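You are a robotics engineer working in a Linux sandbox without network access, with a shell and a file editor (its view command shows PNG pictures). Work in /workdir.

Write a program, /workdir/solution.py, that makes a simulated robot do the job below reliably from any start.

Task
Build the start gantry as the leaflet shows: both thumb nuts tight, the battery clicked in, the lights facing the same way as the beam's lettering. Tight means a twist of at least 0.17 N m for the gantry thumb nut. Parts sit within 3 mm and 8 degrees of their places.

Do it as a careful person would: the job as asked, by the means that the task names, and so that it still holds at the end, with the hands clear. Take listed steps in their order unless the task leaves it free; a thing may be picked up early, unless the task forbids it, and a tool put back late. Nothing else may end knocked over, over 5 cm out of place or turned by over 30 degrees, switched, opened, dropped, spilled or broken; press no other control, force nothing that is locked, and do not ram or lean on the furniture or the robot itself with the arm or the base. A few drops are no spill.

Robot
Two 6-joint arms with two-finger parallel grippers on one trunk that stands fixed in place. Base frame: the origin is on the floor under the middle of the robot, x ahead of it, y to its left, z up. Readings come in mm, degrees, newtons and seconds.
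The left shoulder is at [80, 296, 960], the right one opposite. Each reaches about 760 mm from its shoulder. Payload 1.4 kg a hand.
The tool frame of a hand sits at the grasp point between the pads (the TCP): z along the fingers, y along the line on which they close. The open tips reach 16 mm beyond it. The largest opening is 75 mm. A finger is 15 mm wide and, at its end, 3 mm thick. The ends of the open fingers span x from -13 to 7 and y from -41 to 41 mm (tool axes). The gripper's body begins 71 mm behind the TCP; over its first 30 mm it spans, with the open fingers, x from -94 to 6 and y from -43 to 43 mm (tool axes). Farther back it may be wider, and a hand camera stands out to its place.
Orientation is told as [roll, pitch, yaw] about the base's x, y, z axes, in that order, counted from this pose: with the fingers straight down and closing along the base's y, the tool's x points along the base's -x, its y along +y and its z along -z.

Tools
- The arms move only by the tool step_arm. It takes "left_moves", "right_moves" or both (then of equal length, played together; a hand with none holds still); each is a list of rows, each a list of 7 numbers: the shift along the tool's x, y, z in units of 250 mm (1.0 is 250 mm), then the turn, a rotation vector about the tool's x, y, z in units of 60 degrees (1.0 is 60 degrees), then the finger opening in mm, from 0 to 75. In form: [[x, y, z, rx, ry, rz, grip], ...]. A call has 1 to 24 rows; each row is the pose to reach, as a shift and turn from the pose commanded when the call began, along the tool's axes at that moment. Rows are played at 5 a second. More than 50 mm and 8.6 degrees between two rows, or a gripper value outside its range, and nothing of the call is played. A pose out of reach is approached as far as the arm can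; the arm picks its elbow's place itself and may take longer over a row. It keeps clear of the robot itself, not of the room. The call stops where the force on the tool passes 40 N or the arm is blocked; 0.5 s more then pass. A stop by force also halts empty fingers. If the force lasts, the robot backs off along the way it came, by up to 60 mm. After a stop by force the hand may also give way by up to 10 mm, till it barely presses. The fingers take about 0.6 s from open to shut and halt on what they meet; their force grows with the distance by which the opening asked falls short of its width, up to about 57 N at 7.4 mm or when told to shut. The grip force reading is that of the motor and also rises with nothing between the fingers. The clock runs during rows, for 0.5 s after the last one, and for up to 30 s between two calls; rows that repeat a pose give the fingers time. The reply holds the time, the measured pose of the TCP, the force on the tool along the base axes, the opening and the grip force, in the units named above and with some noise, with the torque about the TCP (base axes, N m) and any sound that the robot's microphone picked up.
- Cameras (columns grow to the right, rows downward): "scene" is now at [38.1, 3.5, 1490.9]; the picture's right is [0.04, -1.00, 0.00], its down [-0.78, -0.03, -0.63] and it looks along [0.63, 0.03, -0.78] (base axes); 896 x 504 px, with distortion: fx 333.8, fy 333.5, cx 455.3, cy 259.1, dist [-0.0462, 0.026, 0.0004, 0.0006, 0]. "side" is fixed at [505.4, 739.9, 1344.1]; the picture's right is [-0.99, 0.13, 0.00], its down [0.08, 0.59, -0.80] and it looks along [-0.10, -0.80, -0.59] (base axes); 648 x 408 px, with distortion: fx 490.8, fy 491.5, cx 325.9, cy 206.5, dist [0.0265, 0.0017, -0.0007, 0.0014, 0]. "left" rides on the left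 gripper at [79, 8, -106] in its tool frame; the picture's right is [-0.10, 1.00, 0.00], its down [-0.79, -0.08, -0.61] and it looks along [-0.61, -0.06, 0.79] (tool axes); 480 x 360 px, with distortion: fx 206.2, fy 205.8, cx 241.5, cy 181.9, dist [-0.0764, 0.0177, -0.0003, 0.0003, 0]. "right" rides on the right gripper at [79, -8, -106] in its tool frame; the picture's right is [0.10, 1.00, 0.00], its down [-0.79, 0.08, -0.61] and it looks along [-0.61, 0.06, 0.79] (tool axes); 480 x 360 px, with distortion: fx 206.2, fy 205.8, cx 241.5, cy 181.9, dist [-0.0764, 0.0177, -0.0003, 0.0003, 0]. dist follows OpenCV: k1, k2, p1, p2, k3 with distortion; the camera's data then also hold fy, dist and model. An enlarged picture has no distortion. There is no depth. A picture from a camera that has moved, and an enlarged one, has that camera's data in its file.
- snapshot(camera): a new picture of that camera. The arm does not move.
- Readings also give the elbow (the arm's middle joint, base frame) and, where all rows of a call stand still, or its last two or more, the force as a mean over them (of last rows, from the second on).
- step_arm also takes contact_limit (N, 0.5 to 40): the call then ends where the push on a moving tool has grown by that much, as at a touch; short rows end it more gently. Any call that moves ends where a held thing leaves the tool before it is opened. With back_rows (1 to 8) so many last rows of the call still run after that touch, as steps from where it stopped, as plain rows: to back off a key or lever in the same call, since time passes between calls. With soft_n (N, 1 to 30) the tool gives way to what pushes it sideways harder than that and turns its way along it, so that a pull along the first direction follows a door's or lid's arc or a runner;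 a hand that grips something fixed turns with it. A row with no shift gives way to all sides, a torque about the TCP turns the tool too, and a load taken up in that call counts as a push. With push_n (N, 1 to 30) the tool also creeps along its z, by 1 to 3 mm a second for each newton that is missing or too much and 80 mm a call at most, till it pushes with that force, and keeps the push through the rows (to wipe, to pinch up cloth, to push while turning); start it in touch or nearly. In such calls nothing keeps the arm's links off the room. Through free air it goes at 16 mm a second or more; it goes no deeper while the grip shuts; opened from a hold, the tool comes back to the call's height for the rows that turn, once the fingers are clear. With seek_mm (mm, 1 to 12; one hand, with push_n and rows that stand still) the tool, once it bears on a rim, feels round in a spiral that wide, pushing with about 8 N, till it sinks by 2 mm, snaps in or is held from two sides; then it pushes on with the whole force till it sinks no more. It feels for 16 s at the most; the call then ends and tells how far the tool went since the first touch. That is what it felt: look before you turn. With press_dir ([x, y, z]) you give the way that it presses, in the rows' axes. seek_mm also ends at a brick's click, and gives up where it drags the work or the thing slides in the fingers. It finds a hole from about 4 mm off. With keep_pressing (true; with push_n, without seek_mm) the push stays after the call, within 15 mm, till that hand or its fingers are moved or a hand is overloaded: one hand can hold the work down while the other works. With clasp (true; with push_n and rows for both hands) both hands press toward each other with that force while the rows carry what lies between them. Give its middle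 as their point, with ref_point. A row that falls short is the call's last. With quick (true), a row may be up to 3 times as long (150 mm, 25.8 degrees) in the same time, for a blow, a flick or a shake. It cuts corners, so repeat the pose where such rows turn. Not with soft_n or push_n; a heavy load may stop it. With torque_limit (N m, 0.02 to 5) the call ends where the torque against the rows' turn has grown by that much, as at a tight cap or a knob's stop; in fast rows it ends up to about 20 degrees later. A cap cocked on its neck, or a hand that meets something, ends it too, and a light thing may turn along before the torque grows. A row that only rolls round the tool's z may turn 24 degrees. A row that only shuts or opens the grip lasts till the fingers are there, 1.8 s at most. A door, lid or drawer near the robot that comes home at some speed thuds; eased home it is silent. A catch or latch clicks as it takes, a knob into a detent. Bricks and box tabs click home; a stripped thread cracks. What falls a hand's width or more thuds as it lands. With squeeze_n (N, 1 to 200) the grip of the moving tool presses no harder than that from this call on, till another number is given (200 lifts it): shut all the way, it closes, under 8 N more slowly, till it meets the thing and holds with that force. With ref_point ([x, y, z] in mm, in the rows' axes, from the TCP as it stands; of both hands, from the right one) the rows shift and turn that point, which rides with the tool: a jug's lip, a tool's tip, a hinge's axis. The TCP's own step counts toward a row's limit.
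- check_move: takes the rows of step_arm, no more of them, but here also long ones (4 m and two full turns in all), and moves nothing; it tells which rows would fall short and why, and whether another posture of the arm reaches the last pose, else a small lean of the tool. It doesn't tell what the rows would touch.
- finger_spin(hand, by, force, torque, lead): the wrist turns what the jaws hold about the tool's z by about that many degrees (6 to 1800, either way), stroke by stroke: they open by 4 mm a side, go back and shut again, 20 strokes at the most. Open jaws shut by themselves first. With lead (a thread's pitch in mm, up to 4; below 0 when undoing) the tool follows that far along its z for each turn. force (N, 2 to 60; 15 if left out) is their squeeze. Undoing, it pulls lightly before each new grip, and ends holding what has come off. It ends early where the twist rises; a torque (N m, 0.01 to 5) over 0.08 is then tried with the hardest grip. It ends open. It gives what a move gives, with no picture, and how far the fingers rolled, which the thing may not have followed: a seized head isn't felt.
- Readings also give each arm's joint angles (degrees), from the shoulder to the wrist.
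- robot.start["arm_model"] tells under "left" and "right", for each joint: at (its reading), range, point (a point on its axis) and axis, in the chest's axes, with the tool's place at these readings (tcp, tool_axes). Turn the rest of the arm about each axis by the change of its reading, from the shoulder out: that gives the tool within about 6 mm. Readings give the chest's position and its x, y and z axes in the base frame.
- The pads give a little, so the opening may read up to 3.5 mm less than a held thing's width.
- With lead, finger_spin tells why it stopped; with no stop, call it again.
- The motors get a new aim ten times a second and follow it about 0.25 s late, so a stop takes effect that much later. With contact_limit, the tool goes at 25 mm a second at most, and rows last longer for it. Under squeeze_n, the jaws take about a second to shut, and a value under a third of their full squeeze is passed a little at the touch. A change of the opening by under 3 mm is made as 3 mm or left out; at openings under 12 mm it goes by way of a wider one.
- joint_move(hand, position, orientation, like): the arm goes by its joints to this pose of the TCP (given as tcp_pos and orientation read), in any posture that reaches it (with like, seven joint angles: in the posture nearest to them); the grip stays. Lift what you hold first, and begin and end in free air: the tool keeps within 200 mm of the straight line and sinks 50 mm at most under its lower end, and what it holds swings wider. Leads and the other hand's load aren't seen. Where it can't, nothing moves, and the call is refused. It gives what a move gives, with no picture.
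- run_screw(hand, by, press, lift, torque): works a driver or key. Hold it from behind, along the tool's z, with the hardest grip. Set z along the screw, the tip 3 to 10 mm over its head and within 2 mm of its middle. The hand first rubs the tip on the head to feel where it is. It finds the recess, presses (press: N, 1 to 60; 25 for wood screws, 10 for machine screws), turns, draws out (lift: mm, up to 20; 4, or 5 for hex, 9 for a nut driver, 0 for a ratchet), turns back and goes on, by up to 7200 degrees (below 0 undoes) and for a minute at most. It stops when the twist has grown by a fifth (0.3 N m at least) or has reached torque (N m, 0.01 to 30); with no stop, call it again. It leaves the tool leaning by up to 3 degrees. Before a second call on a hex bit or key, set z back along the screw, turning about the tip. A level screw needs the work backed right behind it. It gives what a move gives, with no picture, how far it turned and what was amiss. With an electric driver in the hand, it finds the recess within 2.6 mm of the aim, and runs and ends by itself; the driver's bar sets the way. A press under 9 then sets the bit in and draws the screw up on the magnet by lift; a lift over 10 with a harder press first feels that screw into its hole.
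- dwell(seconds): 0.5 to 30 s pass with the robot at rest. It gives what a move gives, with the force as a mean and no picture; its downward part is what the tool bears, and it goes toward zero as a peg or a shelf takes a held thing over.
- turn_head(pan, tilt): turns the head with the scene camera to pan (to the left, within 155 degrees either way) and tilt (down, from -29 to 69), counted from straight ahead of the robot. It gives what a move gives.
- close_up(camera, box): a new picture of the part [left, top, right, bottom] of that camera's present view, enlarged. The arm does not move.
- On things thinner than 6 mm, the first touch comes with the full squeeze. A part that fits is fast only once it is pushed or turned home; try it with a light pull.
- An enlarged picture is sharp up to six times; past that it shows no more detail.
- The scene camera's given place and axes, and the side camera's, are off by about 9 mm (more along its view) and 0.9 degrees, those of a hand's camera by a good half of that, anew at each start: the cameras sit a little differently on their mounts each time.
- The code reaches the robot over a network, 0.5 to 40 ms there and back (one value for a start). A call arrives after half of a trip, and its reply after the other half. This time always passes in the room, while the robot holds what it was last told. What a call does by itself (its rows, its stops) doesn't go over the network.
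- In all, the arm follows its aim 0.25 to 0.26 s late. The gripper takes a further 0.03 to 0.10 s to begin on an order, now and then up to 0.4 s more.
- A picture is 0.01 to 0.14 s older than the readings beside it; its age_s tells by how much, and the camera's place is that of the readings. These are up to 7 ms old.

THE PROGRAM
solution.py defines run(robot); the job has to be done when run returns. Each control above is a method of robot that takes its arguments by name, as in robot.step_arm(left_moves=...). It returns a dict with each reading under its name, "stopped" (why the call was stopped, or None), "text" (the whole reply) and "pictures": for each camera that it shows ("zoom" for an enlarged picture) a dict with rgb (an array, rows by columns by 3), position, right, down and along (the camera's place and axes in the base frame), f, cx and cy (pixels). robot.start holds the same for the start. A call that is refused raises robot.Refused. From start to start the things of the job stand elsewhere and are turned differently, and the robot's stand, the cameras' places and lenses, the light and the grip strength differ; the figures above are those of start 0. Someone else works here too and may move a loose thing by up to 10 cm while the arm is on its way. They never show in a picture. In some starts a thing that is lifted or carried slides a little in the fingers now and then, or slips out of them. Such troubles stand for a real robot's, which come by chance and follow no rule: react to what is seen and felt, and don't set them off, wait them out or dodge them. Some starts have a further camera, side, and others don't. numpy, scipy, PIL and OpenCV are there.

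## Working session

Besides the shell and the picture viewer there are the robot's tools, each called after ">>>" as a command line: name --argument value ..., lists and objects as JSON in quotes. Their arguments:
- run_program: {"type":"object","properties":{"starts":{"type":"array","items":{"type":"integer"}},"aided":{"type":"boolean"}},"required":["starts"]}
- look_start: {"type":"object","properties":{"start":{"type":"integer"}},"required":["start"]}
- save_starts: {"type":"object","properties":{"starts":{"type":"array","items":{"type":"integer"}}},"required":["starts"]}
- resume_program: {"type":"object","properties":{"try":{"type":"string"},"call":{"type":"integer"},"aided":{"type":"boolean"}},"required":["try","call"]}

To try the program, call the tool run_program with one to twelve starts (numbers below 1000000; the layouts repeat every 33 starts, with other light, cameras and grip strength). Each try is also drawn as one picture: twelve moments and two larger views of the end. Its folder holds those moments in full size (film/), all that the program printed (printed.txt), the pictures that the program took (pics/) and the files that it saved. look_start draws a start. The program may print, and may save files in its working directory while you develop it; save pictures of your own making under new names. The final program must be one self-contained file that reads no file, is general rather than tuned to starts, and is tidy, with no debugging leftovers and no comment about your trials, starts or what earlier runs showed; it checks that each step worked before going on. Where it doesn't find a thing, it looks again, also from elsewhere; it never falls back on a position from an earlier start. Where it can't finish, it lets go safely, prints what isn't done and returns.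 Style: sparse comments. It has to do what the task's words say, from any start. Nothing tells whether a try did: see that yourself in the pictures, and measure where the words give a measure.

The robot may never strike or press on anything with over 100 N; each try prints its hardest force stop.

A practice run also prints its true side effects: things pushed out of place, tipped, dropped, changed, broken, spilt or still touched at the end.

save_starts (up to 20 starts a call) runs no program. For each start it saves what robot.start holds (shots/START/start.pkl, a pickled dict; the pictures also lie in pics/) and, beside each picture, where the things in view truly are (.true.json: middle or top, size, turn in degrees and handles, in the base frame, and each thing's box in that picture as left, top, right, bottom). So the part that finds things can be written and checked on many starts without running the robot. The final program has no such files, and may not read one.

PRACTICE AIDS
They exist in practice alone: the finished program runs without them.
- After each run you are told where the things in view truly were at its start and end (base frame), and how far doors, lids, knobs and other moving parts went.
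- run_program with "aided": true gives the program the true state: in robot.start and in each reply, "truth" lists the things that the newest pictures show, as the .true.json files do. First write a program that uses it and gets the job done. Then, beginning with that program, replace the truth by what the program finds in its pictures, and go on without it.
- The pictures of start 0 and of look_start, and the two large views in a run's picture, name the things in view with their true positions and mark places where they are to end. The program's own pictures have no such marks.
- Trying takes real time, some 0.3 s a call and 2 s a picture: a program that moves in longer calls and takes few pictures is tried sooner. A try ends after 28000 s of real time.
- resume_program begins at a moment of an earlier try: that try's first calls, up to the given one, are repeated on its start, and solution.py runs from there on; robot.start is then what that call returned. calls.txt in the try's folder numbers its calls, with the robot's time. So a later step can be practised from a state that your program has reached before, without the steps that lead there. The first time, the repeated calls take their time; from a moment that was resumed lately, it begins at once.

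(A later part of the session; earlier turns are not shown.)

```bash
cd /workdir && cat src/c_*.py src/d_*.py
```

```text
# ---------------------------------------------------------------- pictures

def soft(x):
    return 1 / (1 + np.exp(-np.clip(x, -20, 20)))


class View:
    """An undistorted picture with its camera; `pose` has the picture's right, down and along as its axes."""

    def __init__(self, picture, pose, wood):
        self.pose, self.f = pose, picture['f']
        self.middle = np.array([picture['cx'], picture['cy']])
        image = cv2.GaussianBlur(picture['rgb'].astype(np.float32) + 5, (0, 0), 0.7)
        self.size = np.array(image.shape[1::-1])
        some = image[::4, ::4].reshape(-1, 3)
        u, v = np.log(some[:, 0] / some[:, 1]), np.log(some[:, 2] / some[:, 1])
        woody = (u > 0.07) & (u < 0.4) & (v < -0.3) & (v > -0.62) & (some[:, 1] > 90)
        self.wood = np.median(some[woody], axis=0) if woody.mean() > 0.2 else np.asarray(wood)
        self.image = image * (np.array([200, 162, 106]) / self.wood).astype(np.float32)
        self.tone = np.sqrt(self.image)
        self.maps = {}

    def colour(self, kind):
        """How much each pixel looks like that colour, from 0 to 1."""
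        if kind not in self.maps:
            r, g, b = cv2.split(self.image)
            u, v, light = np.log(r / g), np.log(b / g), np.maximum(r, g)
            plain = soft((0.36 - (u - v)) / 0.04) * soft((0.3 - np.hypot(u, v + 0.08)) / 0.04)
            self.maps[kind] = {
                ANY: lambda: np.full_like(r, 0.5),
                RED: lambda: soft((u - 0.4) / 0.04) * soft((v + 0.58 * u) / 0.05),
                ORANGE: lambda: soft((u - 0.42) / 0.03) * soft((-0.58 * u - v) / 0.05) * soft((v + 1.1 + u) / 0.1),
                YELLOW: lambda: soft((0.5 - u) / 0.04) * soft((u + 0.08) / 0.03) * soft((-0.5 - 1.2 * abs(u) - v) / 0.06),
                GREEN: lambda: soft((-0.18 - u) / 0.04) * soft((-0.24 - v) / 0.04),
                TEAL: lambda: soft((-0.4 - u) / 0.07) * soft((v + 0.28) / 0.05) * soft((0.12 - v) / 0.05),
                BLUE: lambda: soft((v - 0.16) / 0.04) * soft((v - u - 0.25) / 0.05),
                GREY: lambda: plain * soft((light - 62) / 8),
                WHITE: lambda: soft((0.46 - (u - v)) / 0.04) * soft((u + 0.2) / 0.04) * soft((light - 105) / 12),
                DARK: lambda: soft((62 - light) / 7 + plain * 8) * soft((0.65 - np.hypot(u, v)) / 0.08),
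                SHADE: lambda: soft((0.62 * cv2.blur(light, (41, 41)) - light) / 8),
                CHEQUER: lambda: 2 * np.minimum(*(self.blurred(soft(x / 10) * soft((60 - r + b) / 6), 6)
                                                  for x in (b - 150, 90 - light))),
                WOOD: lambda: soft((u - v - 0.42) / 0.04) * soft((0.42 - u) / 0.03) * soft((u - 0.05) / 0.03)
                * soft((v + 0.88) / 0.05) * soft((light - 60) / 8),
            }[kind]().astype(np.float32)
        return self.maps[kind]

    def blurred(self, image, mm):
        """Blurs by so many millimetres on the table."""
        side = int(1.6 * mm * self.f / (self.pose[2, 3] - TABLE)) | 1
        for _ in range(3):
            image = cv2.blur(image, (side, side))
        return image

    def project(self, points):
        c = (np.atleast_2d(points) - self.pose[:3, 3]) @ self.pose[:3, :3]
        depth = np.maximum(c[:, 2], 1.0)
        return c[:, :2] / depth[:, None] * self.f + self.middle, depth

    def holds(self, uv, margin=2):
        u, v = uv[..., 0], uv[..., 1]
        return (u > margin) & (v > margin) & (u < self.size[0] - 1 - margin) & (v < self.size[1] - 1 - margin)

    def ray(self, uv):
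        return unit(lifted((np.atleast_2d(uv) - self.middle) / self.f, 1) @ self.pose[:3, :3].T)

    def on_plane(self, uv, z):
        d = self.ray(uv)
        return self.pose[:3, 3] + d * ((z - self.pose[2, 3]) / d[:, 2:])

    def hidden(self, points, blockers):
        out = np.zeros(len(points), bool)
        for shape, T in blockers:
            back = inv(T)
            out |= shape.hides(apply(back, points), apply(back, self.pose[:3, 3]))
        return out


def sample(image, uv):
    return cv2.remap(image, uv.astype(np.float32), None, cv2.INTER_LINEAR, borderMode=cv2.BORDER_REPLICATE)


def model_edges(view, shape, T, blockers):
    """The model's edge samples in sight, with their places, the ways across them and how they are seen."""
    E, eye = shape.edges, apply(inv(T), view.pose[:3, 3])
    sight = unit(eye - E[:, :3])
    f1, f2 = (sight * E[:, 6:9]).sum(1), (sight * E[:, 9:12]).sum(1)
    painted = (E[:, 6:9] * E[:, 9:12]).sum(1) > 0.999
    outline = f1 * f2 < 0
    keep = outline | ((np.minimum(f1, f2) > 0.12) & (E[:, 16] > 0))
    E, sight, border = E[keep], sight[keep], (outline | painted)[keep]
    index = np.nonzero(keep)[0]  #D
    across = np.cross(E[:, 3:6], sight)
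    slant = np.linalg.norm(across, axis=1)
    across = unit(across) * np.sign((across * E[:, 12:15]).sum(1))[:, None]
    P = E[:, :3] + E[:, 15:16] * np.where(border[:, None], across, unit(E[:, 12:15]))
    W = apply(T, P)
    keep = view.holds(view.project(W)[0], 3) & (slant > 0.2)
    keep[keep] = ~shape.hides(P[keep] + 0.3 * sight[keep], eye)
    keep[keep] = ~view.hidden(W[keep], blockers)
    global INDEX; INDEX = index[keep]  #D
    return (a[keep] for a in (E, P, across, border, slant))


def probes(view, shape, T, blockers=(), every=1):
    """Pixel, area and colour of the skin samples in sight; with an area below 0, of those round the outline."""
    S, eye = shape.skin[::every], apply(inv(T), view.pose[:3, 3])
    facing = (unit(eye - S[:, :3]) * S[:, 3:6]).sum(1)
    keep = (facing > 0.05) & (S[:, 7] != ANY)
    keep[keep] = ~shape.hides(S[keep, :3], eye)
    E, P, across, border, slant = (a[::2] for a in model_edges(view, shape, T, ()))
    P = P + 0.9 * shape.grain * across
    outside = border & (E[:, 17] != ANY)
    P = 2 * P - eye
    outside[outside] = ~shape.hides(P[outside], eye)
    W = apply(T, np.vstack([S[keep, :3], P[outside]]))
    area = np.r_[(S[:, 6] * facing)[keep] * every, -3 * shape.grain * (E[:, 18] * slant)[outside]]
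    seen = ~view.hidden(W, blockers)
    return view.project(W[seen])[0], area[seen], np.r_[S[keep, 7], E[outside, 17]][seen].astype(int)


def match(view, shape, T, shifts=np.zeros((1, 2)), blockers=(), every=1):
    """For each shift in pixels: the area that has its expected colour, less the area that has not."""
    uv, area, kind = probes(view, shape, T, blockers, every)
    score = np.zeros(len(shifts))
    for k in np.unique(kind):
        at, own = uv[kind == k][None] + shifts[:, None], area[kind == k]
        score += ((2 * sample(view.colour(k), at) - (own > 0)) * view.holds(at)) @ own
    return score, np.maximum(area, 0) @ view.holds(uv) + 1e-6


def seen_edges(view, shape, T, blockers, span):
    """The model's edge samples in sight, each with the picture's edges found within `span` mm across it."""
    E, P, across, border, slant = model_edges(view, shape, T, blockers)
    if len(E) < 6:
        return None
    W, across = apply(T, P), across @ T[:3, :3].T
    uv, depth = view.project(W)
    along = view.project(W + 0.1 * E[:, 3:6] @ T[:3, :3].T)[0] - uv
    normal = unit(np.c_[along[:, 1], -along[:, 0]])
    normal *= np.sign(((view.project(W + 0.1 * across)[0] - uv) * normal).sum(1))[:, None]
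    scale = view.f / depth
    half = int(max(4, span * np.median(scale) + 3))
    steps = np.arange(-half, half + 1.0)
    at = uv[:, None] + steps[None, :, None] * normal[:, None]
    along = unit(along)[:, None]
    tone = sum(sample(view.tone, at + k * along) for k in (-1.2, 0, 1.2)) / 3
    slope = np.linalg.norm(tone[:, 2:] - tone[:, :-2], axis=2) * view.holds(at[:, 1:-1], 1)
    before, here, after = slope[:, :-2], slope[:, 1:-1], slope[:, 2:]
    strength = np.where((here > before) & (here >= after), here ** 2 / (here ** 2 + 0.9 ** 2), 0)
    offset = steps[2:-2] + 0.5 * (before - after) / np.minimum(before - 2 * here + after, -1e-6) * (strength > 0)
    kind = E[:, 17].astype(int)
    for k in np.unique(kind[kind != ANY]):
        rows = kind == k
        like = sample(view.colour(k), at[rows])
        inner, outer = like[:, :-4], like[:, 4:]
        strength[rows] *= (0.1 + 0.9 * inner) * np.where(border[rows, None], 1 - 0.7 * outer, 0.2 + 0.8 * outer)
    best = np.argsort(-strength, axis=1)[:, :6]
    global LAST; LAST = INDEX, (P - E[:, :3]) / np.maximum(E[:, 15:16], 1e-9)  #D
    return dict(P=P, uv=uv, normal=normal, scale=scale, length=E[:, 18] * slant, line=E[:, 19].astype(int),
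                weight=np.minimum(E[:, 18] * slant * scale / 6, 1),
                offset=np.take_along_axis(offset, best, 1), strength=np.take_along_axis(strength, best, 1))


def edge_terms(view, e, T, width):
    """Residuals in mm, their derivatives by a nudge of T, their weights, and how well each sample is backed."""
    W = apply(T, e['P'])
    uv, depth = view.project(W)
    miss = e['offset'] - ((uv - e['uv']) * e['normal']).sum(1)[:, None]
    sigma = np.maximum(width * e['scale'], 0.7)[:, None]
    share = e['strength'] * np.exp(-0.5 * (miss / sigma) ** 2)
    total = share.sum(1)
    residual = (share * miss).sum(1) / (total + 1e-9) / e['scale']
    slope = np.c_[e['normal'], -((uv - view.middle) * e['normal']).sum(1) / view.f] @ view.pose[:3, :3].T
    J = np.c_[slope, np.cross(W - T[:3, 3], slope)]
    backing = total / (total + 0.1)
    noise = 0.25 ** 2 + (0.8 / e['scale']) ** 2 + 0.3 * width ** 2
    return residual, J, e['weight'] * backing / noise, backing


def normal_equations(found, T, width):
    """The information and the pull on T, and how well each sample is backed.

    All edges may seem a little too far out or in, and each line a little on its own; that much says nothing."""
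    M, backings = np.zeros((8, 8)), []
    for view, e in found:
        residual, J, weight, backing = edge_terms(view, e, T, width)
        A = np.c_[J, np.hypot(0.35 / e['scale'], 0.08), residual]
        own = np.hypot(0.15 / e['scale'], 0.06)
        sums = np.array([np.bincount(e['line'], weight * own * column) for column in (*A.T, own)])
        M += (A.T * weight) @ A - sums[:8] / (1 + sums[8]) @ sums[:8].T
        backings.append(backing)
    M -= np.outer(M[6], M[6]) / (1 + M[6, 6])
    return M[:6, :6], M[:6, 7], np.concatenate(backings)


Fit = collections.namedtuple('Fit', 'score pose information backed length coloured')


def fit(views, shape, T, prior, blockers=(), width=1.6, expected=None):
    """Moves T till the shape's edges lie on the pictures', starting `width` mm wide; `prior` is an information."""
    expected = T if expected is None else expected
    for width in np.geomspace(width, shape.rough, max(2, round(math.log2(2 * width / shape.rough)))):
        found = [(v, seen_edges(v, shape, T, blockers, 2.5 * width)) for v in views]
        found = [(v, e) for v, e in found if e is not None]
        if not found:
            return Fit(-1e3, T, np.zeros((6, 6)), 0.0, 0.0, 0.0)
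        for _ in range(5):
            H, pull, backing = normal_equations(found, T, width)
            T = nudged(T, np.linalg.solve(H + prior, pull + prior @ gap(expected, T)))
    length = np.concatenate([e['length'] for _, e in found])
    (colour,), area = match(views[0], shape, T, blockers=blockers)
    off = gap(T, expected)
    return Fit(length @ (backing - 0.5) + colour / 12 - off @ prior @ off, T, H, np.average(backing, weights=length),
               length.sum(), max(colour / (area + 10), -1))


def slide(view, shape, T, span, blockers=(), level=False):
    """Shifts T across the view, or over the table, to where its colours match best."""
    for reach, n in ((span, 8), (span / 6, 3)):
        centre = apply(T, shape.centre)
        a, b = (EX, EY) if level else view.pose[:3, :2].T
        grid = np.array([i * a + j * b for i in range(-n, n + 1) for j in range(-n, n + 1)]) * reach / n
        score, _ = match(view, shape, T, view.project(centre + grid)[0] - view.project(centre)[0], blockers)
        T = tf(grid[np.argmax(score - 0.2 * np.linalg.norm(grid, axis=1))]) @ T
    return T


def track(views, shape, T, cov, spread, blockers, start=None):
    """The best fit of a shape that is expected at T, with that covariance and `spread` mm of doubt in its outline."""
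    cov = 3 * cov + variance(0.3, 0.15)
    prior, random = np.linalg.inv(cov), np.random.default_rng(0)
    best = max((fit(views, shape, T if start is None else start, prior, blockers, width, T)
                for width in (0.5, np.clip(1.5 * spread, 1.1, 2.4))), key=lambda f: f.score)
    if best.length < 25:
        return best
    for k in range(int(np.clip(2 * spread, 1, 24))):
        if best.backed > (0.8 if spread > 6 else 0.7) and (k or spread < 1.6):
            break
        guess = nudged(best.pose if k % 2 else T, 0.5 * random.multivariate_normal(np.zeros(6), cov) * (k > 0))
        guess = slide(views[0], shape, guess, 4 + 3 * spread, blockers)
        best = max(best, fit(views, shape, guess, prior, blockers, 2.4, T), key=lambda f: f.score)
    off = gap(best.pose, T)
    if off @ prior @ off > 5:
        freer = fit(views, shape, best.pose, prior / 12, blockers, 1.6, T)
        best = freer if freer.backed > best.backed + 0.025 else best
    return best


def resting(shape, R, xy):
    """The pose of a shape that lies on the table, turned by R, with its middle over xy."""
    low = (shape.corners @ R.T)[:, 2].min()
    return tf(np.r_[np.asarray(xy)[:2] - (R @ shape.centre)[:2], TABLE - low], R)


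def guesses(view, shape, rests, heart, point, span, blockers, keep):
    """The resting poses whose colours match best, with the shape's `heart` about in line with a point."""
    found = []
    every = max(1, len(shape.skin) // 600) | 1
    grid = np.array([(i, j, 0) for i in range(-6, 7) for j in range(-6, 7)]) * span / 6
    for R, period in rests:
        centre = view.on_plane(view.project(point)[0], apply(resting(shape, R, (0, 0)), heart)[2])[0]
        shifts = view.project(centre + grid)[0] - view.project(centre)[0]
        for yaw in np.linspace(0, period * RAD, math.ceil(period / min(20, 600 / shape.reach)), endpoint=False):
            T = tf(centre, rz(yaw) @ R) @ tf(-heart)
            score, _ = match(view, shape, T, shifts, blockers, every)
            found.append((score.max(), tf(grid[score.argmax()]) @ T))
    found.sort(key=lambda f: -f[0])
    best = []
    for _, T in found:
        if len(best) < keep and all(np.linalg.norm(gap(T, B)[3:]) > 25 * RAD for B in best):
            best.append(T)
    return best


# ---------------------------------------------------------------- what is believed about the arms and the parts

# Per joint: zero error, give under load, play in the gears, and what is left over at each pose.
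JOINT_ERRORS = np.array([[0] * 6, [0, 0.03, 0.18, 0.1, 0.4, 0.3], [-0.16, -0.07, -0.02, -0.05, -0.1, -0.12], [0] * 6]) * RAD
JOINT_DOUBTS = np.array([[1, 1.5, 2, 2.5, 1.5, 2], [0, 0.05, 0.12, 0.2, 0.3, 0.3], [0.03] * 6,
                         [0.06, 0.04, 0.04, 0.06, 0.08, 0.1]]) * RAD


class Belief:
    """A Kalman filter over the joints' errors and a tree of frames: the robot, its cameras and the things."""

    def __init__(self):
        self.cov = np.zeros((0, 0))
        self.slot, self.parent, self.local = {}, {}, {}
        self.errors, self.read, self.play = {}, {}, {}
        self.put('robot', None, tf(), variance((0, 0, 2), (0.05, 0.05, 0)))
        for hand in SIDE:
            self.reset(hand, np.diag(JOINT_DOUBTS.ravel() ** 2))
            self.errors[hand], self.play[hand] = JOINT_ERRORS.copy(), np.zeros(6)

    def reset(self, name, cov):
        if name not in self.slot:
            self.slot[name] = np.arange(len(cov)) + len(self.cov)
            self.cov = np.pad(self.cov, (0, len(cov)))
        at = self.slot[name]
        self.cov[at], self.cov[:, at] = 0, 0
        self.cov[np.ix_(at, at)] = cov

    def put(self, name, parent, T, cov):
        self.reset(name, cov)
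        self.parent[name], self.local[name] = parent, T

    def copy(self):
        return copy.deepcopy((self.cov, self.local, self.errors))

    def restore(self, saved):
        cov, local, self.errors = copy.deepcopy(saved)
        self.cov = np.pad(cov, (0, len(self.cov) - len(cov)))
        self.local.update(local)

    def loosen(self, name, cov, about=(0, 0, 0)):
        """Allows for an unseen move of a thing, turning about a point of its own."""
        M = lever(-self.local[name][:3, :3] @ about)
        self.cov[np.ix_(self.slot[name], self.slot[name])] += M @ cov @ M.T

    def moved(self, hand, q, last_way=None):
        """Takes new joint readings; `last_way` is the step by which a long move ended."""
        step = q - self.read.get(hand, q)
        self.read[hand] = q
        self.play[hand] = np.clip(self.play[hand] + step / (0.15 * RAD), -1, 1)
        if last_way is not None:
            self.play[hand] = np.where(abs(last_way) > 0.5 * RAD, np.sign(last_way), self.play[hand])
        keep = np.exp(-abs(step) / (0.4 * RAD))
        zeros, rest = self.slot[hand][:6], self.slot[hand][18:]
        self.errors[hand][3] *= keep
        self.cov[rest] *= keep[:, None]
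        self.cov[:, rest] *= keep
        self.cov[rest, rest] += (1 - keep ** 2) * JOINT_DOUBTS[3] ** 2
        self.cov[zeros, zeros] += (0.02 * RAD) ** 2 * abs(step).max()

    def misreading(self, hand, q, play):
        """By how much the joints truly stand beyond their readings there."""
        zero, give, slack, _ = self.errors[hand]
        return zero + give * loads(hand, q) + slack * play

    def joints(self, hand):
        q = self.read[hand]
        return q + self.misreading(hand, q, self.play[hand]) + self.errors[hand][3]

    def frame(self, name):
        """A frame's pose in the room, and how that is nudged by the filter's errors."""
        G = np.zeros((6, len(self.cov)))
        if name is None:
            return tf(), G
        if name in SIDE:
            q, parent = self.joints(name), 'robot'
            factors = np.r_[np.ones(6), loads(name, self.read[name]), self.play[name], np.ones(6)]
            local, own = fk(name, q), np.tile(jacobian(name, q), 4) * factors
        else:
            parent, local, own = self.parent[name], self.local[name], np.eye(6)
        outer, G = self.frame(parent)
        G = lever(outer[:3, :3] @ local[:3, 3]) @ G
        G[:, self.slot[name]] += axes(outer) @ own
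        return outer @ local, G

    def pose(self, name):
        if name in SIDE:
            return self.local['robot'] @ fk(name, self.joints(name))
        return tf() if name is None else self.pose(self.parent[name]) @ self.local[name]

    def between(self, observer, name):
        """A frame's pose in the observer's frame, and how that is nudged by the filter's errors."""
        (C, GC), (T, GT) = self.frame(observer), self.frame(name)
        return inv(C) @ T, axes(C).T @ (GT - lever(T[:3, 3] - C[:3, 3]) @ GC)

    def doubt(self, observer, name):
        """The covariance of a frame's pose against the observer's, in the room's axes."""
        A = axes(self.pose(observer)) @ self.between(observer, name)[1]
        return A @ self.cov @ A.T

    def excuse(self, observer, name, off):
        """Allows for a sighting that is much farther off than expected. Returns the noise to add to it."""
        cov = np.outer(off, off) + np.diag(off ** 2)
        free = np.zeros(6) if name in SIDE else np.ones(6) if self.parent[name] else np.array([1, 1, 0, 0, 0, 1])
        if free.any():
            A = axes(self.pose(self.parent[name]))
            self.loosen(name, A.T @ (cov * np.outer(free, free)) @ A)
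        return cov * np.outer(1 - free, 1 - free)

    def shift(self, change):
        for name, at in self.slot.items():
            if name in SIDE:
                self.errors[name] += change[at].reshape(4, 6)
            else:
                self.local[name] = nudged(self.local[name], change[at])

    def observe(self, observer, name, seen, information):
        """Takes a pose that was measured in the observer's frame and axes."""
        change = np.zeros(len(self.cov))
        for _ in range(2):
            T, A = self.between(observer, name)
            gain = self.cov @ A.T @ np.linalg.solve(np.eye(6) + information @ A @ self.cov @ A.T, information)
            more = gain @ (gap(seen, T) + A @ change) - change
            self.shift(more)
            change += more
        self.cov -= gain @ A @ self.cov
        self.cov = (self.cov + self.cov.T) / 2

    def hand_over(self, name, parent):
        """From now on the thing rides with this parent."""
        T, A = self.between(parent, name)
        F = np.eye(len(self.cov))
        F[self.slot[name]] = A
        self.cov = F @ self.cov @ F.T
        self.parent[name], self.local[name] = parent, T

    def relabel(self, name, symmetry):
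        """Names a thing's pose by another of the poses that look the same."""
        at, M = self.slot[name], lever(self.local[name][:3, :3] @ symmetry[:3, 3])
        self.cov[at] = M @ self.cov[at]
        self.cov[:, at] = self.cov[:, at] @ M.T
        self.local[name] = self.local[name] @ symmetry
```

```bash
cd /workdir && cat src/e_*.py
```

```text
# ---------------------------------------------------------------- moving the arms

# By joint, backward and forward: how far it trails its command, and the least one-row pulse that moves it.
TRAIL = np.array([[0.35, 1.3, 1.25, 0.95, 0.9, 0.9], [0.35, 1.3, 0.8, 0.9, 0.9, 0.9]]) * RAD
PULSE = np.array([[1.2, 2.05, 1.9, 1.0, 1.25, 1.15], [1.2, 1.55, 1.5, 1.0, 1.25, 1.15]]) * RAD
PULSE_GAIN = np.array([0.2, 0.57, 0.63, 0.29, 0.36, 0.33])
PULSE_NOISE = np.array([0.12, 0.06, 0.07, 0.04, 0.04, 0.04]) * RAD
STIFFNESS = np.array([80, 80, 80, 10, 10, 10.0])
JOINTS = np.arange(6)
CHOICES = np.array(list(itertools.product((0, 1), repeat=6))[1:], bool)


class Trouble(Exception):
    """A step went wrong."""


class Changed(Trouble):
    """Things are not as they were planned for."""


class Stopped(Trouble):
    """The robot ended a move early."""


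def play(orders, **options):
    """Plays commanded joint angles, one a row, on one arm or on both; each comes with the way in which it ends."""
    poses = {arm: [arm.aim] for arm in orders}
    for row in zip(*(fk(arm.hand, np.array(commands)) for arm, (commands, _) in orders.items())):
        gaps = [gap(T, poses[arm][-1]) for arm, T in zip(orders, row)]
        n = max(math.ceil(max(np.linalg.norm(d[:3]) / 48, np.linalg.norm(d[3:]) / (8.3 * RAD), 1)) for d in gaps)
        for arm, d in zip(orders, gaps):
            poses[arm] += [nudged(poses[arm][-1], d * (k + 1) / n) for k in range(n)]
    count = len(poses[arm])
    for first in range(1, count, 24):
        for arm in orders:
            steps = inv(arm.aim) @ np.array(poses[arm][first:first + 24])
            options[arm.hand + '_moves'] = np.array([[*(T[:3, 3] / 250), *(rotvec(T) / (60 * RAD)), arm.grip]
                                                     for T in steps]).tolist()
        try:
            reply = arm.robot.step_arm(**options)
        except arm.robot.Refused as refusal:
            raise Trouble(f'a move was refused: {refusal}') from None
        for arm, (_, way) in orders.items():
            arm.aim = poses[arm][first:first + 24][-1]
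            arm.take(reply, way if first + 24 >= count and not reply['stopped'] else None)
        if reply['stopped']:
            for arm in orders:
                arm.regain()
            raise Stopped(reply['stopped'])


class Arm:
    """Moves one arm in its true joint angles, allowing for friction."""

    def __init__(self, robot, belief, hand):
        self.robot, self.belief, self.hand = robot, belief, hand
        self.aim = read_pose(robot.start, hand)
        self.grip = min(75.0, robot.start[hand + '_width'])
        self.trail, self.pulse, self.heard = TRAIL.copy(), PULSE.copy(), ''
        self.take(robot.start)

    def take(self, reply, last_way=None):
        self.reply, self.width = reply, reply[self.hand + '_width']
        self.heard += str(reply.get('heard', ''))
        self.belief.moved(self.hand, read_joints(reply, self.hand), last_way)

    @property
    def q(self):
        return self.belief.joints(self.hand)

    @property
    def read(self):
        return self.belief.read[self.hand]

    @property
    def pose(self):
        return self.belief.pose(self.hand)

    def solve(self, T):
        return ik(self.hand, inv(self.belief.local['robot']) @ T)

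    def send(self, commands, last_way=None, **options):
        play({self: (commands, last_way)}, **options)

    def regain(self):
        """Sets the commanded pose to the measured one."""
        position, orientation = (list(self.reply[self.hand + key]) for key in ('_tcp_pos', '_orientation'))
        self.aim = read_pose(self.reply, self.hand)
        try:
            self.take(self.robot.joint_move(hand=self.hand, position=position, orientation=orientation))
        except self.robot.Refused:
            pass

    def fingers(self, width, **options):
        rows = 2 + round(abs(width - self.width) / 30)
        self.grip = float(width)
        self.send([self.read] * rows, **options)

    def commands(self, path, force=0.0):
        """Commands that lead the joints through these angles, and then let the push go; also the last way taken.

        On the way the tool bears up, or below 0 down, with that force."""
        commands, here, way = [], self.q, np.zeros(6)
        for q in path:
            way = np.where(way * (q - here) > 0, way + q - here, q - here)
            sense = np.clip(way / (0.25 * RAD), -1, 1)
            wanted = q - self.belief.misreading(self.hand, q, sense)
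            if force:
                wanted += jacobian(self.hand, q)[2] * force / 1000 / STIFFNESS
            commands.append(wanted + sense * self.trail[(sense > 0).astype(int), JOINTS])
            here = q
        return commands + commands[-1:] * 2 + [wanted], way

    def follow(self, corners, speed=45.0, **options):
        """Goes through these joint angles at about `speed` mm a row."""
        path = [self.q]
        for q in corners:
            d = gap(fk(self.hand, q), fk(self.hand, path[-1]))
            n = max(np.linalg.norm(d[:3]), 6 * np.linalg.norm(d[3:]) / RAD, 5 * abs(q - path[-1]).max() / RAD, 1) / speed
            path += list(np.linspace(path[-1], q, math.ceil(n) + 1)[1:])
        commands, way = self.commands(path[1:])
        self.send(commands, way, **options)
        late = np.clip((commands[-1] - self.read) * np.sign(way), -0.5 * RAD, 0.5 * RAD)
        self.trail[(way > 0).astype(int), JOINTS] += 0.15 * late * (abs(way) > 3 * RAD)
        self.trail = np.clip(self.trail, 0.4 * TRAIL, 1.8 * TRAIL)

    def path(self, poses):
        path = self.solve(np.array(poses))
        if room(path).min() < -3:
            raise Trouble(f"a pose is out of the {self.hand} arm's reach")
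        return path

    def line(self, *poses, speed=15.0, **options):
        """Takes the tool straight from pose to pose."""
        steps = [self.pose]
        for T in poses:
            start, d = steps[-1], gap(T, steps[-1])
            n = math.ceil(max(np.linalg.norm(d[:3]), 3 * np.linalg.norm(d[3:]) / RAD, 1) / speed)
            steps += [nudged(start, d * (k + 1) / n) for k in range(n)]
        self.follow(self.path(steps[1:]), **options)

    def settle(self, T, point=(0, 0, 0), across=0.8, up=1.2, tilt=1.5, yaw=1.5, tries=6, way=EZ):
        """Edges up to a pose by short pulses, which move the joints by less than they would slip.

        The tolerances hold at a point of the tool, and `up` along that way. Returns whether it was there already."""
        scale = np.diag(1 / np.array([across, across, up, tilt * RAD, tilt * RAD, yaw * RAD]))
        scale[:2, 2] = -way[:2] / way[2] / across
        for k in range(tries):
            miss = scale @ np.r_[apply(T, point) - apply(self.pose, point), gap(T, self.pose)[3:]]
            if abs(miss).max() < 1:
                return k == 0
            J = scale @ jacobian(self.hand, self.q, apply(self.pose, point))
            effect, plans = np.linalg.norm(J, axis=0), []
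            for used in CHOICES:
                step = np.zeros(6)
                A = J[:, used]
                step[used] = np.linalg.solve(A.T @ A + np.diag((0.2 * effect[used]) ** 2), A.T @ miss)
                noise = effect * (PULSE_NOISE + 0.2 * abs(step)) * used
                plans.append((((J @ step - miss) ** 2).sum() + (noise ** 2).sum(), step))
            step = min(plans, key=lambda plan: plan[0])[1]
            if abs(step).max() > 1.2 * RAD:
                self.line(T)
            else:
                self.tap(step)
        return False

    def tap(self, step):
        start, forward = self.read, (step > 0).astype(int)
        while True:
            push = np.sign(step) * (self.pulse[forward, JOINTS] + abs(step) / PULSE_GAIN)
            d = gap(fk(self.hand, start + push), self.aim)
            if abs(step).max() < 0.05 * RAD or (np.linalg.norm(d[:3]) < 46 and np.linalg.norm(d[3:]) < 8 * RAD):
                break
            step = step * 0.85
        self.send([start + push, start + step])
        short = np.clip((abs(step) - (self.read - start) * np.sign(step)) / PULSE_GAIN, -0.6 * RAD, 0.6 * RAD)
        self.pulse[forward, JOINTS] += 0.45 * short * (step != 0)
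        self.pulse = np.clip(self.pulse, 0.5 * PULSE, 2 * PULSE)

    def arc(self, point):
        """The way along which the shoulder alone moves a point of the tool, for each millimetre of height."""
        way = jacobian(self.hand, self.q, apply(self.pose, point))[:3, 1]
        return way / way[2]

    def sink(self, depth, point=(0, 0, 0)):
        """Lowers a point of the tool softly, by the shoulder alone. Returns how far it sank."""
        before = apply(self.pose, point)
        step = np.zeros(6)
        step[1] = -depth / jacobian(self.hand, self.q, before)[2, 1]
        lead = np.sign(step) * self.trail[int(depth > 0)]
        self.send([self.read + lead + step * k for k in (0.3, 0.65, 1, 1)])
        return before[2] - apply(self.pose, point)[2]

    def strain(self, force, point=(0, 0, 0), torque=(0, 0, 0)):
        """How far the commands must lead the joints for a point of the tool to push so, in N and N m."""
        J = jacobian(self.hand, self.q, apply(self.pose, point))
        return J.T @ np.r_[np.asarray(force) / 1000, torque] / STIFFNESS

    def press(self, force, point=(0, 0, 0)):
        start, lead = self.read, self.strain(-force * EZ, point)
        self.send([start + lead * k for k in (0.3, 0.6, 1, 1)])

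    def twist(self, torque, force):
        """Turns the tool clockwise with that torque beyond the wrist's friction. Returns how far it gave, in degrees."""
        start, before = self.read, self.pose
        angle = torque / STIFFNESS[5] + self.trail[1, 5]
        lead = self.solve(nudged(before, np.r_[0, 0, 0, 0, 0, -angle])) - self.q + self.strain(-force * EZ)
        self.send([start + lead] * 3)
        return -gap(self.pose, before)[5] / RAD

    def relax(self):
        self.send([self.read] * 2)

    def wiggle(self, point, radius, force):
        """Rubs a point of the tool round a widening circle, with a light push down."""
        J = jacobian(self.hand, self.q, apply(self.pose, point))[:2, 3:5]
        start, push = self.read, self.strain(-force * EZ, point)
        push[1] = max(push[1], self.pulse[1, 1] + 0.3 * RAD)
        rows = []
        for a in np.linspace(0, 6 * math.pi, 19):
            step = np.zeros(6)
            reach = self.trail[1, 3:5] + radius * (0.4 + 0.1 * a / math.pi) / np.maximum(np.linalg.norm(J, axis=0), 120)
            step[3:] = np.r_[reach * (math.cos(a), math.sin(a)), 2 * RAD * math.sin(1.5 * a)]
            rows.append(start + push + step)
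        self.send(rows + [start + push] * 2)
```

```bash
cd /workdir && cat src/f_*.py
```

```text
# ---------------------------------------------------------------- the things

UPRIGHT, OVER = np.eye(3), rx(math.pi)
FACE_UP, FACE_DOWN, LEFT_DOWN, RIGHT_DOWN = (r(a * RAD) for r, a in ((rx, -90), (rx, 90), (ry, -90), (ry, 90)))
ANY_FACE = [(R, 360) for R in (UPRIGHT, FACE_UP, FACE_DOWN, LEFT_DOWN, RIGHT_DOWN, OVER)]


def spins(n):
    return np.array([tf(R=rz(2 * math.pi * k / n)) for k in range(n)])


class Thing:
    """A shape with what is needed to find it and to handle it.

    Its colour shows along a spine of some girth. `rests` pairs each tilt in which it can lie with the turn that
    repeats it, `tippy` is the cost of putting it down so, and `twins` are the turns that leave it looking the same.
    A pinch is an axis, two corners 1 mm inside the block that the fingers take, and the points to take it at;
    without points it is taken as low as the table allows.
    """

    def __init__(self, shape, colour, spine, girth, rests, pinches=(), twins=spins(1), tippy=(0,) * 6):
        self.shape, self.colour, self.girth, self.rests = shape, colour, girth, rests
        self.pinches, self.twins, self.tippy = pinches, twins, tippy
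        self.spine = np.atleast_2d(np.array(spine, float))


def nearest_twin(thing, T, wanted):
    """The symmetry by which a pose comes nearest to another."""
    return max(thing.twins, key=lambda S: np.trace(wanted[:3, :3].T @ T[:3, :3] @ S[:3, :3]))


def all_things():
    def along(a, b, n=8):
        return np.linspace(a, b, n)

    never = np.inf
    things = {
        'leaflet': Thing(leaflet_shape(), WHITE, along((-210, 0, 0), (210, 0, 0)), 10, [(rz(-110 * RAD), 40)]),
        'base': Thing(base_shape(), CHEQUER, along((-90, 0, 5), (90, 0, 5)), 18, [(UPRIGHT, 180)], twins=spins(2)),
        'beam': Thing(beam_shape(), BLUE, along((-130, 0, 10), (130, 0, 10)), 12, ANY_FACE[:3] + ANY_FACE[5:],
                      [(axis, (-50, -12, 1), (50, 12, 15), [(x, 0, 8)]) for axis, x in ((1, -2), (2, -13))],
                      tippy=(0, 0, 0, never)),
        'rack': Thing(rack_shape(), SHADE, along((-78, 0, 16), (78, 0, 16), 4), 5, [(rz(60 * RAD), 60)], twins=spins(2)),
        'battery': Thing(battery_shape(), DARK, (0, 0, 23), 12, ANY_FACE[1:] + ANY_FACE[:1],
                         [(axis, (-12, -7.5, 1), (12, 7.5, 45), [(0, 0, 23), (0, 0, 36)][:2 - axis // 2])
                          for axis in range(3)],
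                         tippy=(0, never, 0.5, 0.5, never, 0.2)),
        'flag': Thing(flag_shape(), WHITE, (0, 0, 22), 8, ANY_FACE[:4],
                      [(axis, (-8, -8, 13), (8, 8, 33), [(0, 0, 23), (0, 0, 28)]) for axis in (0, 1)],
                      tippy=(3, 0, 0, never))}
    for name, colour in (('red', RED), ('yellow', YELLOW), ('green', GREEN)):
        things[name + ' light'] = Thing(light_shape(colour), colour, (0, 0, 26), 11, ANY_FACE,
                                        [(0, (-11, -9, 13), (11, 9, 39), [(0, 0, 29), (0, 0, 20)]),
                                         (1, (-9, -12, 17), (9, 9, 37), [(0, -1.5, 29)])], tippy=(1, 0, 0.3, 0, 0, 0))
    for number in '12':
        things['tower ' + number] = Thing(
            tower_shape(), GREY, along((0, 0, 10), (0, 0, 110)), 11, [(UPRIGHT, 90), (LEFT_DOWN, 180)],
            [(1, (-12, -11, 0), (12, 11, 120), [(0, 0, 108), (0, 0, 92), (0, 0, 70)])],
            np.vstack([spins(4), spins(4) @ tf((0, 0, TOWER), OVER)]), (0, never))
    for number in '12':
        things['nut ' + number] = Thing(nut_shape(), ORANGE, (0, 0, 8), 10, [(UPRIGHT, 1), (FACE_UP, 180)],
                                        [(1, (-4, -11.6, 0), (4, 11.6, 12), [])], spins(24), (0, never))
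    return things


# ---------------------------------------------------------------- looking

MOUNT = np.array([79.5, 7.75, -106.35])
SCENE = 'scene camera'
CHEQUER_REPEATS = 14 * np.array([(2, 0, 0), (-2, 0, 0), (1, 1, 0), (1, -1, 0), (-1, 1, 0), (-1, -1, 0)])
hand_model = functools.lru_cache(8)(lambda halves: hand_shape(halves / 2))


class Eyes:
    """Takes pictures, and brings the belief in line with what they show."""

    def __init__(self, robot, belief, arms, things):
        self.robot, self.belief, self.arms, self.things = robot, belief, arms, things
        self.known, self.phantoms, self.wood, self.surprised = [], [], (195, 158, 104), False
        self.lenses = {name + ' camera': picture for name, picture in robot.start['pictures'].items()}
        for hand in SIDE:
            M = inv(read_pose(robot.start, hand)) @ camera_pose(self.lenses[hand + ' camera'])
            belief.put(hand + ' camera', hand, tf(MOUNT * (1, SIDE[hand], 1), M[:3, :3]), variance((4.5, 3, 5.5), 0.45))

    def face_table(self):
        self.robot.turn_head(pan=0, tilt=56)
        picture = self.robot.snapshot(camera='scene')['pictures']['scene']
        self.belief.put(SCENE, 'robot', camera_pose(picture), variance(8, 0.8))

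    def shape(self, name):
        return hand_model(round(2 * self.arms[name].width)) if name in SIDE else self.things[name].shape

    def corners(self, name):
        return apply(self.belief.pose(name), self.shape(name).corners)

    def picture(self, camera, points=None, margin=0.0):
        """An enlarged picture that holds these points and `margin` mm round them; without points, the whole view."""
        lens, C = self.lenses[camera], self.belief.pose(camera)
        size = np.array(lens['rgb'].shape[1::-1])
        low, high = np.zeros(2), size
        if points is not None:
            c = apply(inv(C), np.atleast_2d(points))
            depth = np.maximum(c[:, 2:], 20)
            xy = c[:, :2] / depth
            r2 = np.minimum((xy ** 2).sum(1, keepdims=True), 2.5)
            k1, k2 = lens.get('dist', (0, 0))[:2]
            uv = xy * (1 + k1 * r2 + k2 * r2 ** 2) * lens['f'] + (lens['cx'], lens['cy'])
            pad = margin * lens['f'] / depth
            low, high = np.clip((uv - pad).min(0), 0, size), np.clip((uv + pad).max(0), 0, size)
        half = size / 2 * np.clip(((high - low) / size).max(), 1 / 6, 1)
        middle = np.clip((low + high) / 2, half, size - half)
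        box = [int(v) for v in np.r_[middle - half, middle + half]]
        view = View(self.robot.close_up(camera=camera.split()[0], box=box)['pictures']['zoom'], C, self.wood)
        view.camera, self.wood = camera, view.wood
        return view

    def blockers(self, view, name, centre, reach):
        """What may stand between the camera and a ball."""
        eye, found = view.pose[:3, 3], []
        way, distance = unit(centre - eye), np.linalg.norm(centre - eye)
        for other in self.known + list(SIDE):
            if other == name:
                continue
            parts = [(self.shape(other), self.belief.pose(other))]
            if other in SIDE and not view.camera.startswith(other):
                parts.append((Balls(other, self.arms[other].q, self.arms[other].width), tf()))
            for shape, T in parts:
                d = apply(T, shape.centre) - eye
                t = np.clip(d @ way, 0, distance)
                if np.linalg.norm(d - t * way) < shape.reach + reach * t / distance:
                    found.append((shape, T))
        return found

    def spread(self, camera, name):
        """By how many millimetres the thing's outline may be off across the view."""
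        T, shape = self.belief.pose(name), self.shape(name)
        cov, eye = self.belief.doubt(camera, name), self.belief.pose(camera)[:3, 3]
        worst = 0.0
        for p in apply(T, shape.centre + 0.5 * np.diag(np.ptp(shape.corners, axis=0))) if name not in SIDE else [T[:3, 3]]:
            way = unit(p - eye)
            A = (np.eye(3) - np.outer(way, way)) @ lever(p - T[:3, 3])[:3]
            worst = max(worst, np.linalg.eigvalsh(A @ cov @ A.T)[-1])
        return math.sqrt(worst)

    def measure(self, views, name, more=0.0, start=None):
        """Fits a known thing in the pictures: True if it is there, False if it isn't, None if it is out of sight.

        `more` asks for so much more of its edges to show."""
        camera, shape, T = views[0].camera, self.shape(name), self.belief.pose(name)
        for view in views:
            view.pose = self.belief.pose(camera)
        blockers = self.blockers(views[0], name, apply(T, shape.centre), shape.reach + 20)
        if probes(views[0], shape, T, blockers, 3)[1].clip(0).sum() < 60:
            return None
        best = track(views, shape, T, self.belief.doubt(camera, name), self.spread(camera, name), blockers, start)
        if best.length < 25:
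            return None
        self.trace(views, name, best, blockers)  #D
        if best.backed + 0.3 * min(best.coloured, 0) < self.least(name) + more:
            return False
        self.accept(camera, name, best)
        return True

    @staticmethod
    def least(name):
        """The share of its edges that a thing has to show; the base's chequer shows many in a wrong place too."""
        return {'base': 0.66, 'nut': 0.48}.get(name.split()[0], 0.54)

    def pursue(self, views, name, cov, about=(0, 0, 0)):
        """Measures a thing, and where it isn't as believed, allows for a move of that covariance."""
        found = self.measure(views, name)
        if found is False:
            before = self.belief.copy()
            self.belief.loosen(name, cov, about)
            found = self.measure(views, name, 0.03)
            if not found:
                self.belief.restore(before)
        return found

    def gone(self, view, name):
        """Whether a picture shows the thing's place, without the thing."""
        shape, T = self.shape(name), self.belief.pose(name)
        view.pose, centre = self.belief.pose(view.camera), apply(T, shape.centre)
        blockers = self.blockers(view, name, centre, shape.reach + 10)
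        uv, area, _ = probes(view, shape, T)
        distance = np.linalg.norm(centre - view.pose[:3, 3])
        if not view.holds(uv, 8).all() or distance > 2.2 * view.f or centre[2] > view.pose[2, 3] - 0.4 * distance:
            return False
        T = slide(view, shape, T, 3 + 3 * self.spread(view.camera, name), blockers)
        (score,), seen = match(view, shape, T, blockers=blockers)
        return seen > 0.7 * area.clip(0).sum() and score < -0.15 * seen

    def accept(self, camera, name, seen):
        C = self.belief.pose(camera)
        noise = np.linalg.inv(seen.information + np.linalg.inv(variance(1e3, 1e3))) + variance(0.1, 0.06)
        if name != 'table':
            shape = self.shape(name)
            depth = (apply(seen.pose, shape.centre) - C[:3, 3]) * 3.5 * shape.rough ** 2 / shape.reach
            noise[:3, :3] += np.outer(depth, depth)
        off = gap(seen.pose, self.belief.pose(name))
        surprise = off @ np.linalg.solve(self.belief.doubt(camera, name) + noise, off)
        self.surprised = surprise > 25
        if self.surprised:
            noise = noise + self.belief.excuse(camera, name, off)
        self.belief.observe(camera, name, inv(C) @ seen.pose, np.linalg.inv(axes(C).T @ noise @ axes(C)))

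    def check_fingers(self, hand):
        view = self.picture(hand + ' camera', [apply(self.belief.pose(hand), (0, y, z))
                                               for y in (-40, 40) for z in (-40, 16)], 10)
        return self.measure([view], hand)

    def overview(self):
        return self.picture(SCENE, [(x, y, TABLE) for x in (170, 850) for y in (-620, 560)])

    def find_table(self, view):
        """Finds the table by its far edge and right end, and the leaflet by the notch that it makes in that edge."""
        grid = np.stack(np.meshgrid(np.arange(200, 1000, 4.0), np.arange(-800, 600, 4.0)), -1)
        uv = view.project(lifted(grid.reshape(-1, 2), TABLE))[0].reshape(grid.shape)
        wood = cv2.morphologyEx((sample(view.colour(WOOD), uv) * view.holds(uv) > 0.5).astype(np.uint8),
                                cv2.MORPH_OPEN, np.ones((5, 5)))
        labels = cv2.connectedComponents(wood)[1]
        top = labels == np.bincount(labels[labels > 0], minlength=2)[1:].argmax() + 1
        if top.sum() < 4000:
            raise Trouble('the table was not seen')
        edge = np.array([row[on][-1] for row, on in zip(grid, top) if on.any()])
        R = max((rz(a * RAD)[:2, :2] for a in np.arange(-15, 15.1, 0.5)),
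                key=lambda R: np.exp(-abs(edge @ R[:, 0] - np.percentile(edge @ R[:, 0], 88)) / 5).sum())
        corner = R @ (np.percentile(edge @ R[:, 0], 88), np.percentile(grid[top] @ R[:, 1], 0.3))
        T = tf(np.r_[corner, TABLE], rz(heading(R)))
        seen = fit([view], table_shape(), T, np.linalg.inv(variance((15, 15, 4), (0.4, 0.4, 2))), (), 16)
        self.trace([view], 'table', seen, ())  #D
        self.belief.put('table', None, T, variance((40, 40, 0.1), (0.01, 0.01, 10)))
        self.accept(SCENE, 'table', seen._replace(information=np.linalg.inv(variance((4, 4, 8), (2, 2, 0.5)))))
        depth, along = ((edge - corner) @ R).T
        notch = (depth < -70) & (depth > -300) & (along > 60) & (along < TABLE_WIDTH - 60)
        if notch.sum() > 40:
            self.find(view, 'leaflet', [np.r_[np.median(edge[notch], axis=0), TABLE]])

    def on_table(self, points, margin):
        x, y, _ = apply(inv(self.belief.pose('table')), points).T
        return (x < -margin) & (x > margin - TABLE_DEPTH) & (y > margin) & (y < TABLE_WIDTH - margin)

    def suspects(self, view, name, count):
        """The spots on the table where a picture shows the thing's colour, and no known thing accounts for it."""
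        thing, free = self.things[name], np.ones(view.size[::-1], np.float32)
        for other in self.known:
            for block, half in self.shape(other).blocks if other != name else ():
                uv, depth = view.project(apply(self.belief.pose(other) @ block, (half + 1.5) * CUBE))
                if depth.min() > 20:
                    cv2.fillConvexPoly(free, cv2.convexHull(uv.astype(np.int32)), 0.4 * (other[:-1] == name[:-1]))
        heat = view.colour(thing.colour) * free
        heat = view.blurred(heat, 0.6 * thing.girth) - 1.5 * view.blurred(heat, 2.2 * thing.girth)
        heat *= np.minimum(4 * view.blurred(view.colour(WOOD), 3 * thing.girth), 1)
        for hand, arm in self.arms.items():
            P, radii = arm_balls(hand, arm.q, arm.width)
            radii = radii + 3 + 2 * math.sqrt(np.trace(self.belief.doubt(view.camera, hand)[:3, :3]) / 3)
            for (u, v), depth, radius in zip(*view.project(P), radii):
                if depth > 2 * radius + 20:
                    cv2.circle(heat, (int(u), int(v)), int(radius * view.f / depth), 0, -1)
        step = min(8, thing.girth)
        grid = lifted(np.stack(np.meshgrid(np.arange(150, 900, step), np.arange(-650, 620, step)), -1).reshape(-1, 2), 0)
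        grid = grid[self.on_table(grid, 0)]
        reach = np.linalg.norm(thing.spine[-1] - thing.spine[0]) / 2
        best, spots = np.zeros(len(grid)), grid.copy()
        for R, period in thing.rests[:2 if thing.colour == GREY else 1]:
            level = reach > 0 and abs((R @ unit(thing.spine[-1] - thing.spine[0]))[2]) < 0.5
            span = min(period, 180) * RAD
            for yaw in np.linspace(0, span, math.ceil(span * reach / thing.girth * 1.5) if level else 1, endpoint=False):
                spine = apply(resting(thing.shape, rz(yaw) @ R, (0, 0)), thing.spine)
                uv = view.project((grid[:, None] + spine).reshape(-1, 3))[0].reshape(len(grid), -1, 2)
                score = np.sqrt((sample(heat, uv.swapaxes(0, 1)).T * view.holds(uv)).clip(0)).mean(1) ** 2
                spots[score > best] = grid[score > best] + spine.mean(0)
                best = np.maximum(best, score)
        for other in self.known:
            if other != name and other[:-1] == name[:-1]:
                best[np.linalg.norm((spots - self.corners(other).mean(0))[:, :2], axis=1) < 24] = 0
        for other, point in self.phantoms:
            if other[:-1] == name[:-1] and view.camera == SCENE:
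                best[np.linalg.norm((spots - point)[:, :2], axis=1) < 20] *= 0.1
        found = []
        while len(found) < count and best.max() > 0.03:
            found.append(spots[best.argmax()].copy())
            best[np.linalg.norm((spots - found[-1])[:, :2], axis=1) < 30 + 0.4 * reach] = 0
        return found

    def identify(self, view, name, point, span, believed=None):
        """The best fit of a thing that rests on the table near a point; its usual and its believed pose count more."""
        thing = self.things[name]
        blockers = self.blockers(view, name, point, thing.shape.reach + span)
        starts = guesses(view, thing.shape, thing.rests, thing.spine.mean(0), point, span, blockers, min(8, 2 * len(thing.rests)))
        tried = [self.examine(view, name, T, span, blockers) for T in starts + [believed] * (believed is not None)]

        def merit(f):
            usual = f.pose[2, :3] @ thing.rests[0][0][2] > 0.9
            return f.score + (usual + (believed is not None and f is tried[-1])) * (4 + 0.05 * f.length)

        if thing.colour == CHEQUER:
            best = max(tried, key=merit).pose
            tried = [self.examine(view, name, best @ tf(shift), 20, blockers) for shift in CHEQUER_REPEATS] + tried
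        best = max(tried, key=merit)
        self.trace([view], name, best, blockers, tried)  #D
        return best

    def examine(self, view, name, T, span, blockers):
        shape = self.shape(name)
        T = slide(view, shape, T, span / 5, blockers, level=True)
        prior = np.linalg.inv(variance((10, 10, 5), (1.5, 1.5, 12)))
        return fit([view], shape, T, prior, blockers, 1.5 + shape.reach / 60)

    def find(self, view, name, points=None):
        """Searches a picture for a thing that rests on the table, and looks closer at what may be it."""
        thing, found = self.things[name], []
        view.pose = self.belief.pose(view.camera)
        span = 12 + 0.2 * thing.shape.reach
        for point in points or self.suspects(view, name, 4):
            close = self.picture(view.camera, point, span + (1.1 if len(thing.spine) > 1 else 1.5) * thing.shape.reach)
            found.append(self.identify(close, name, point, span))
            if found[-1].backed > 0.7 and found[-1].coloured > 0.3 and found[-1].length > 60:
                break
        found = [f for f in found if f.backed > max(self.least(name), 0.55) and f.coloured > 0 and f.length > 40]
        if found:
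            seen = max(found, key=lambda f: f.score)
            if name in self.belief.local:
                seen = seen._replace(pose=seen.pose @ nearest_twin(thing, seen.pose, self.belief.pose(name)))
            self.lay(view.camera, name, seen)
        return bool(found)

    def lay(self, camera, name, seen):
        """Starts afresh with a thing that was seen resting on the table."""
        self.belief.put(name, None, seen.pose, np.zeros((6, 6)))
        self.lay_as_is(name, 40, 30)
        self.accept(camera, name, seen)
        if name not in self.known:
            self.known.append(name)

    def lay_as_is(self, name, shift=3, yaw=5):
        shape, T = self.shape(name), self.belief.pose(name)
        R = max((R for R, _ in self.things[name].rests), key=lambda R: max(R[2] @ (T @ S)[2, :3] for S in self.things[name].twins))
        T = T @ max(self.things[name].twins[::-1], key=lambda S: round(R[2] @ (T @ S)[2, :3], 3) + 1e-4 * np.trace(S))
        self.belief.put(name, None, resting(shape, rz(heading(T[:3, :3] @ R.T)) @ R, apply(T, shape.centre)), np.zeros((6, 6)))
        lying = R[2, 2] < 0.9
        self.belief.loosen(name, variance((shift, shift, 0.3 + 0.3 * lying), (0.2 + lying, 0.2 + lying, yaw)), shape.centre)

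    def trace(self, *a): pass  #D
```

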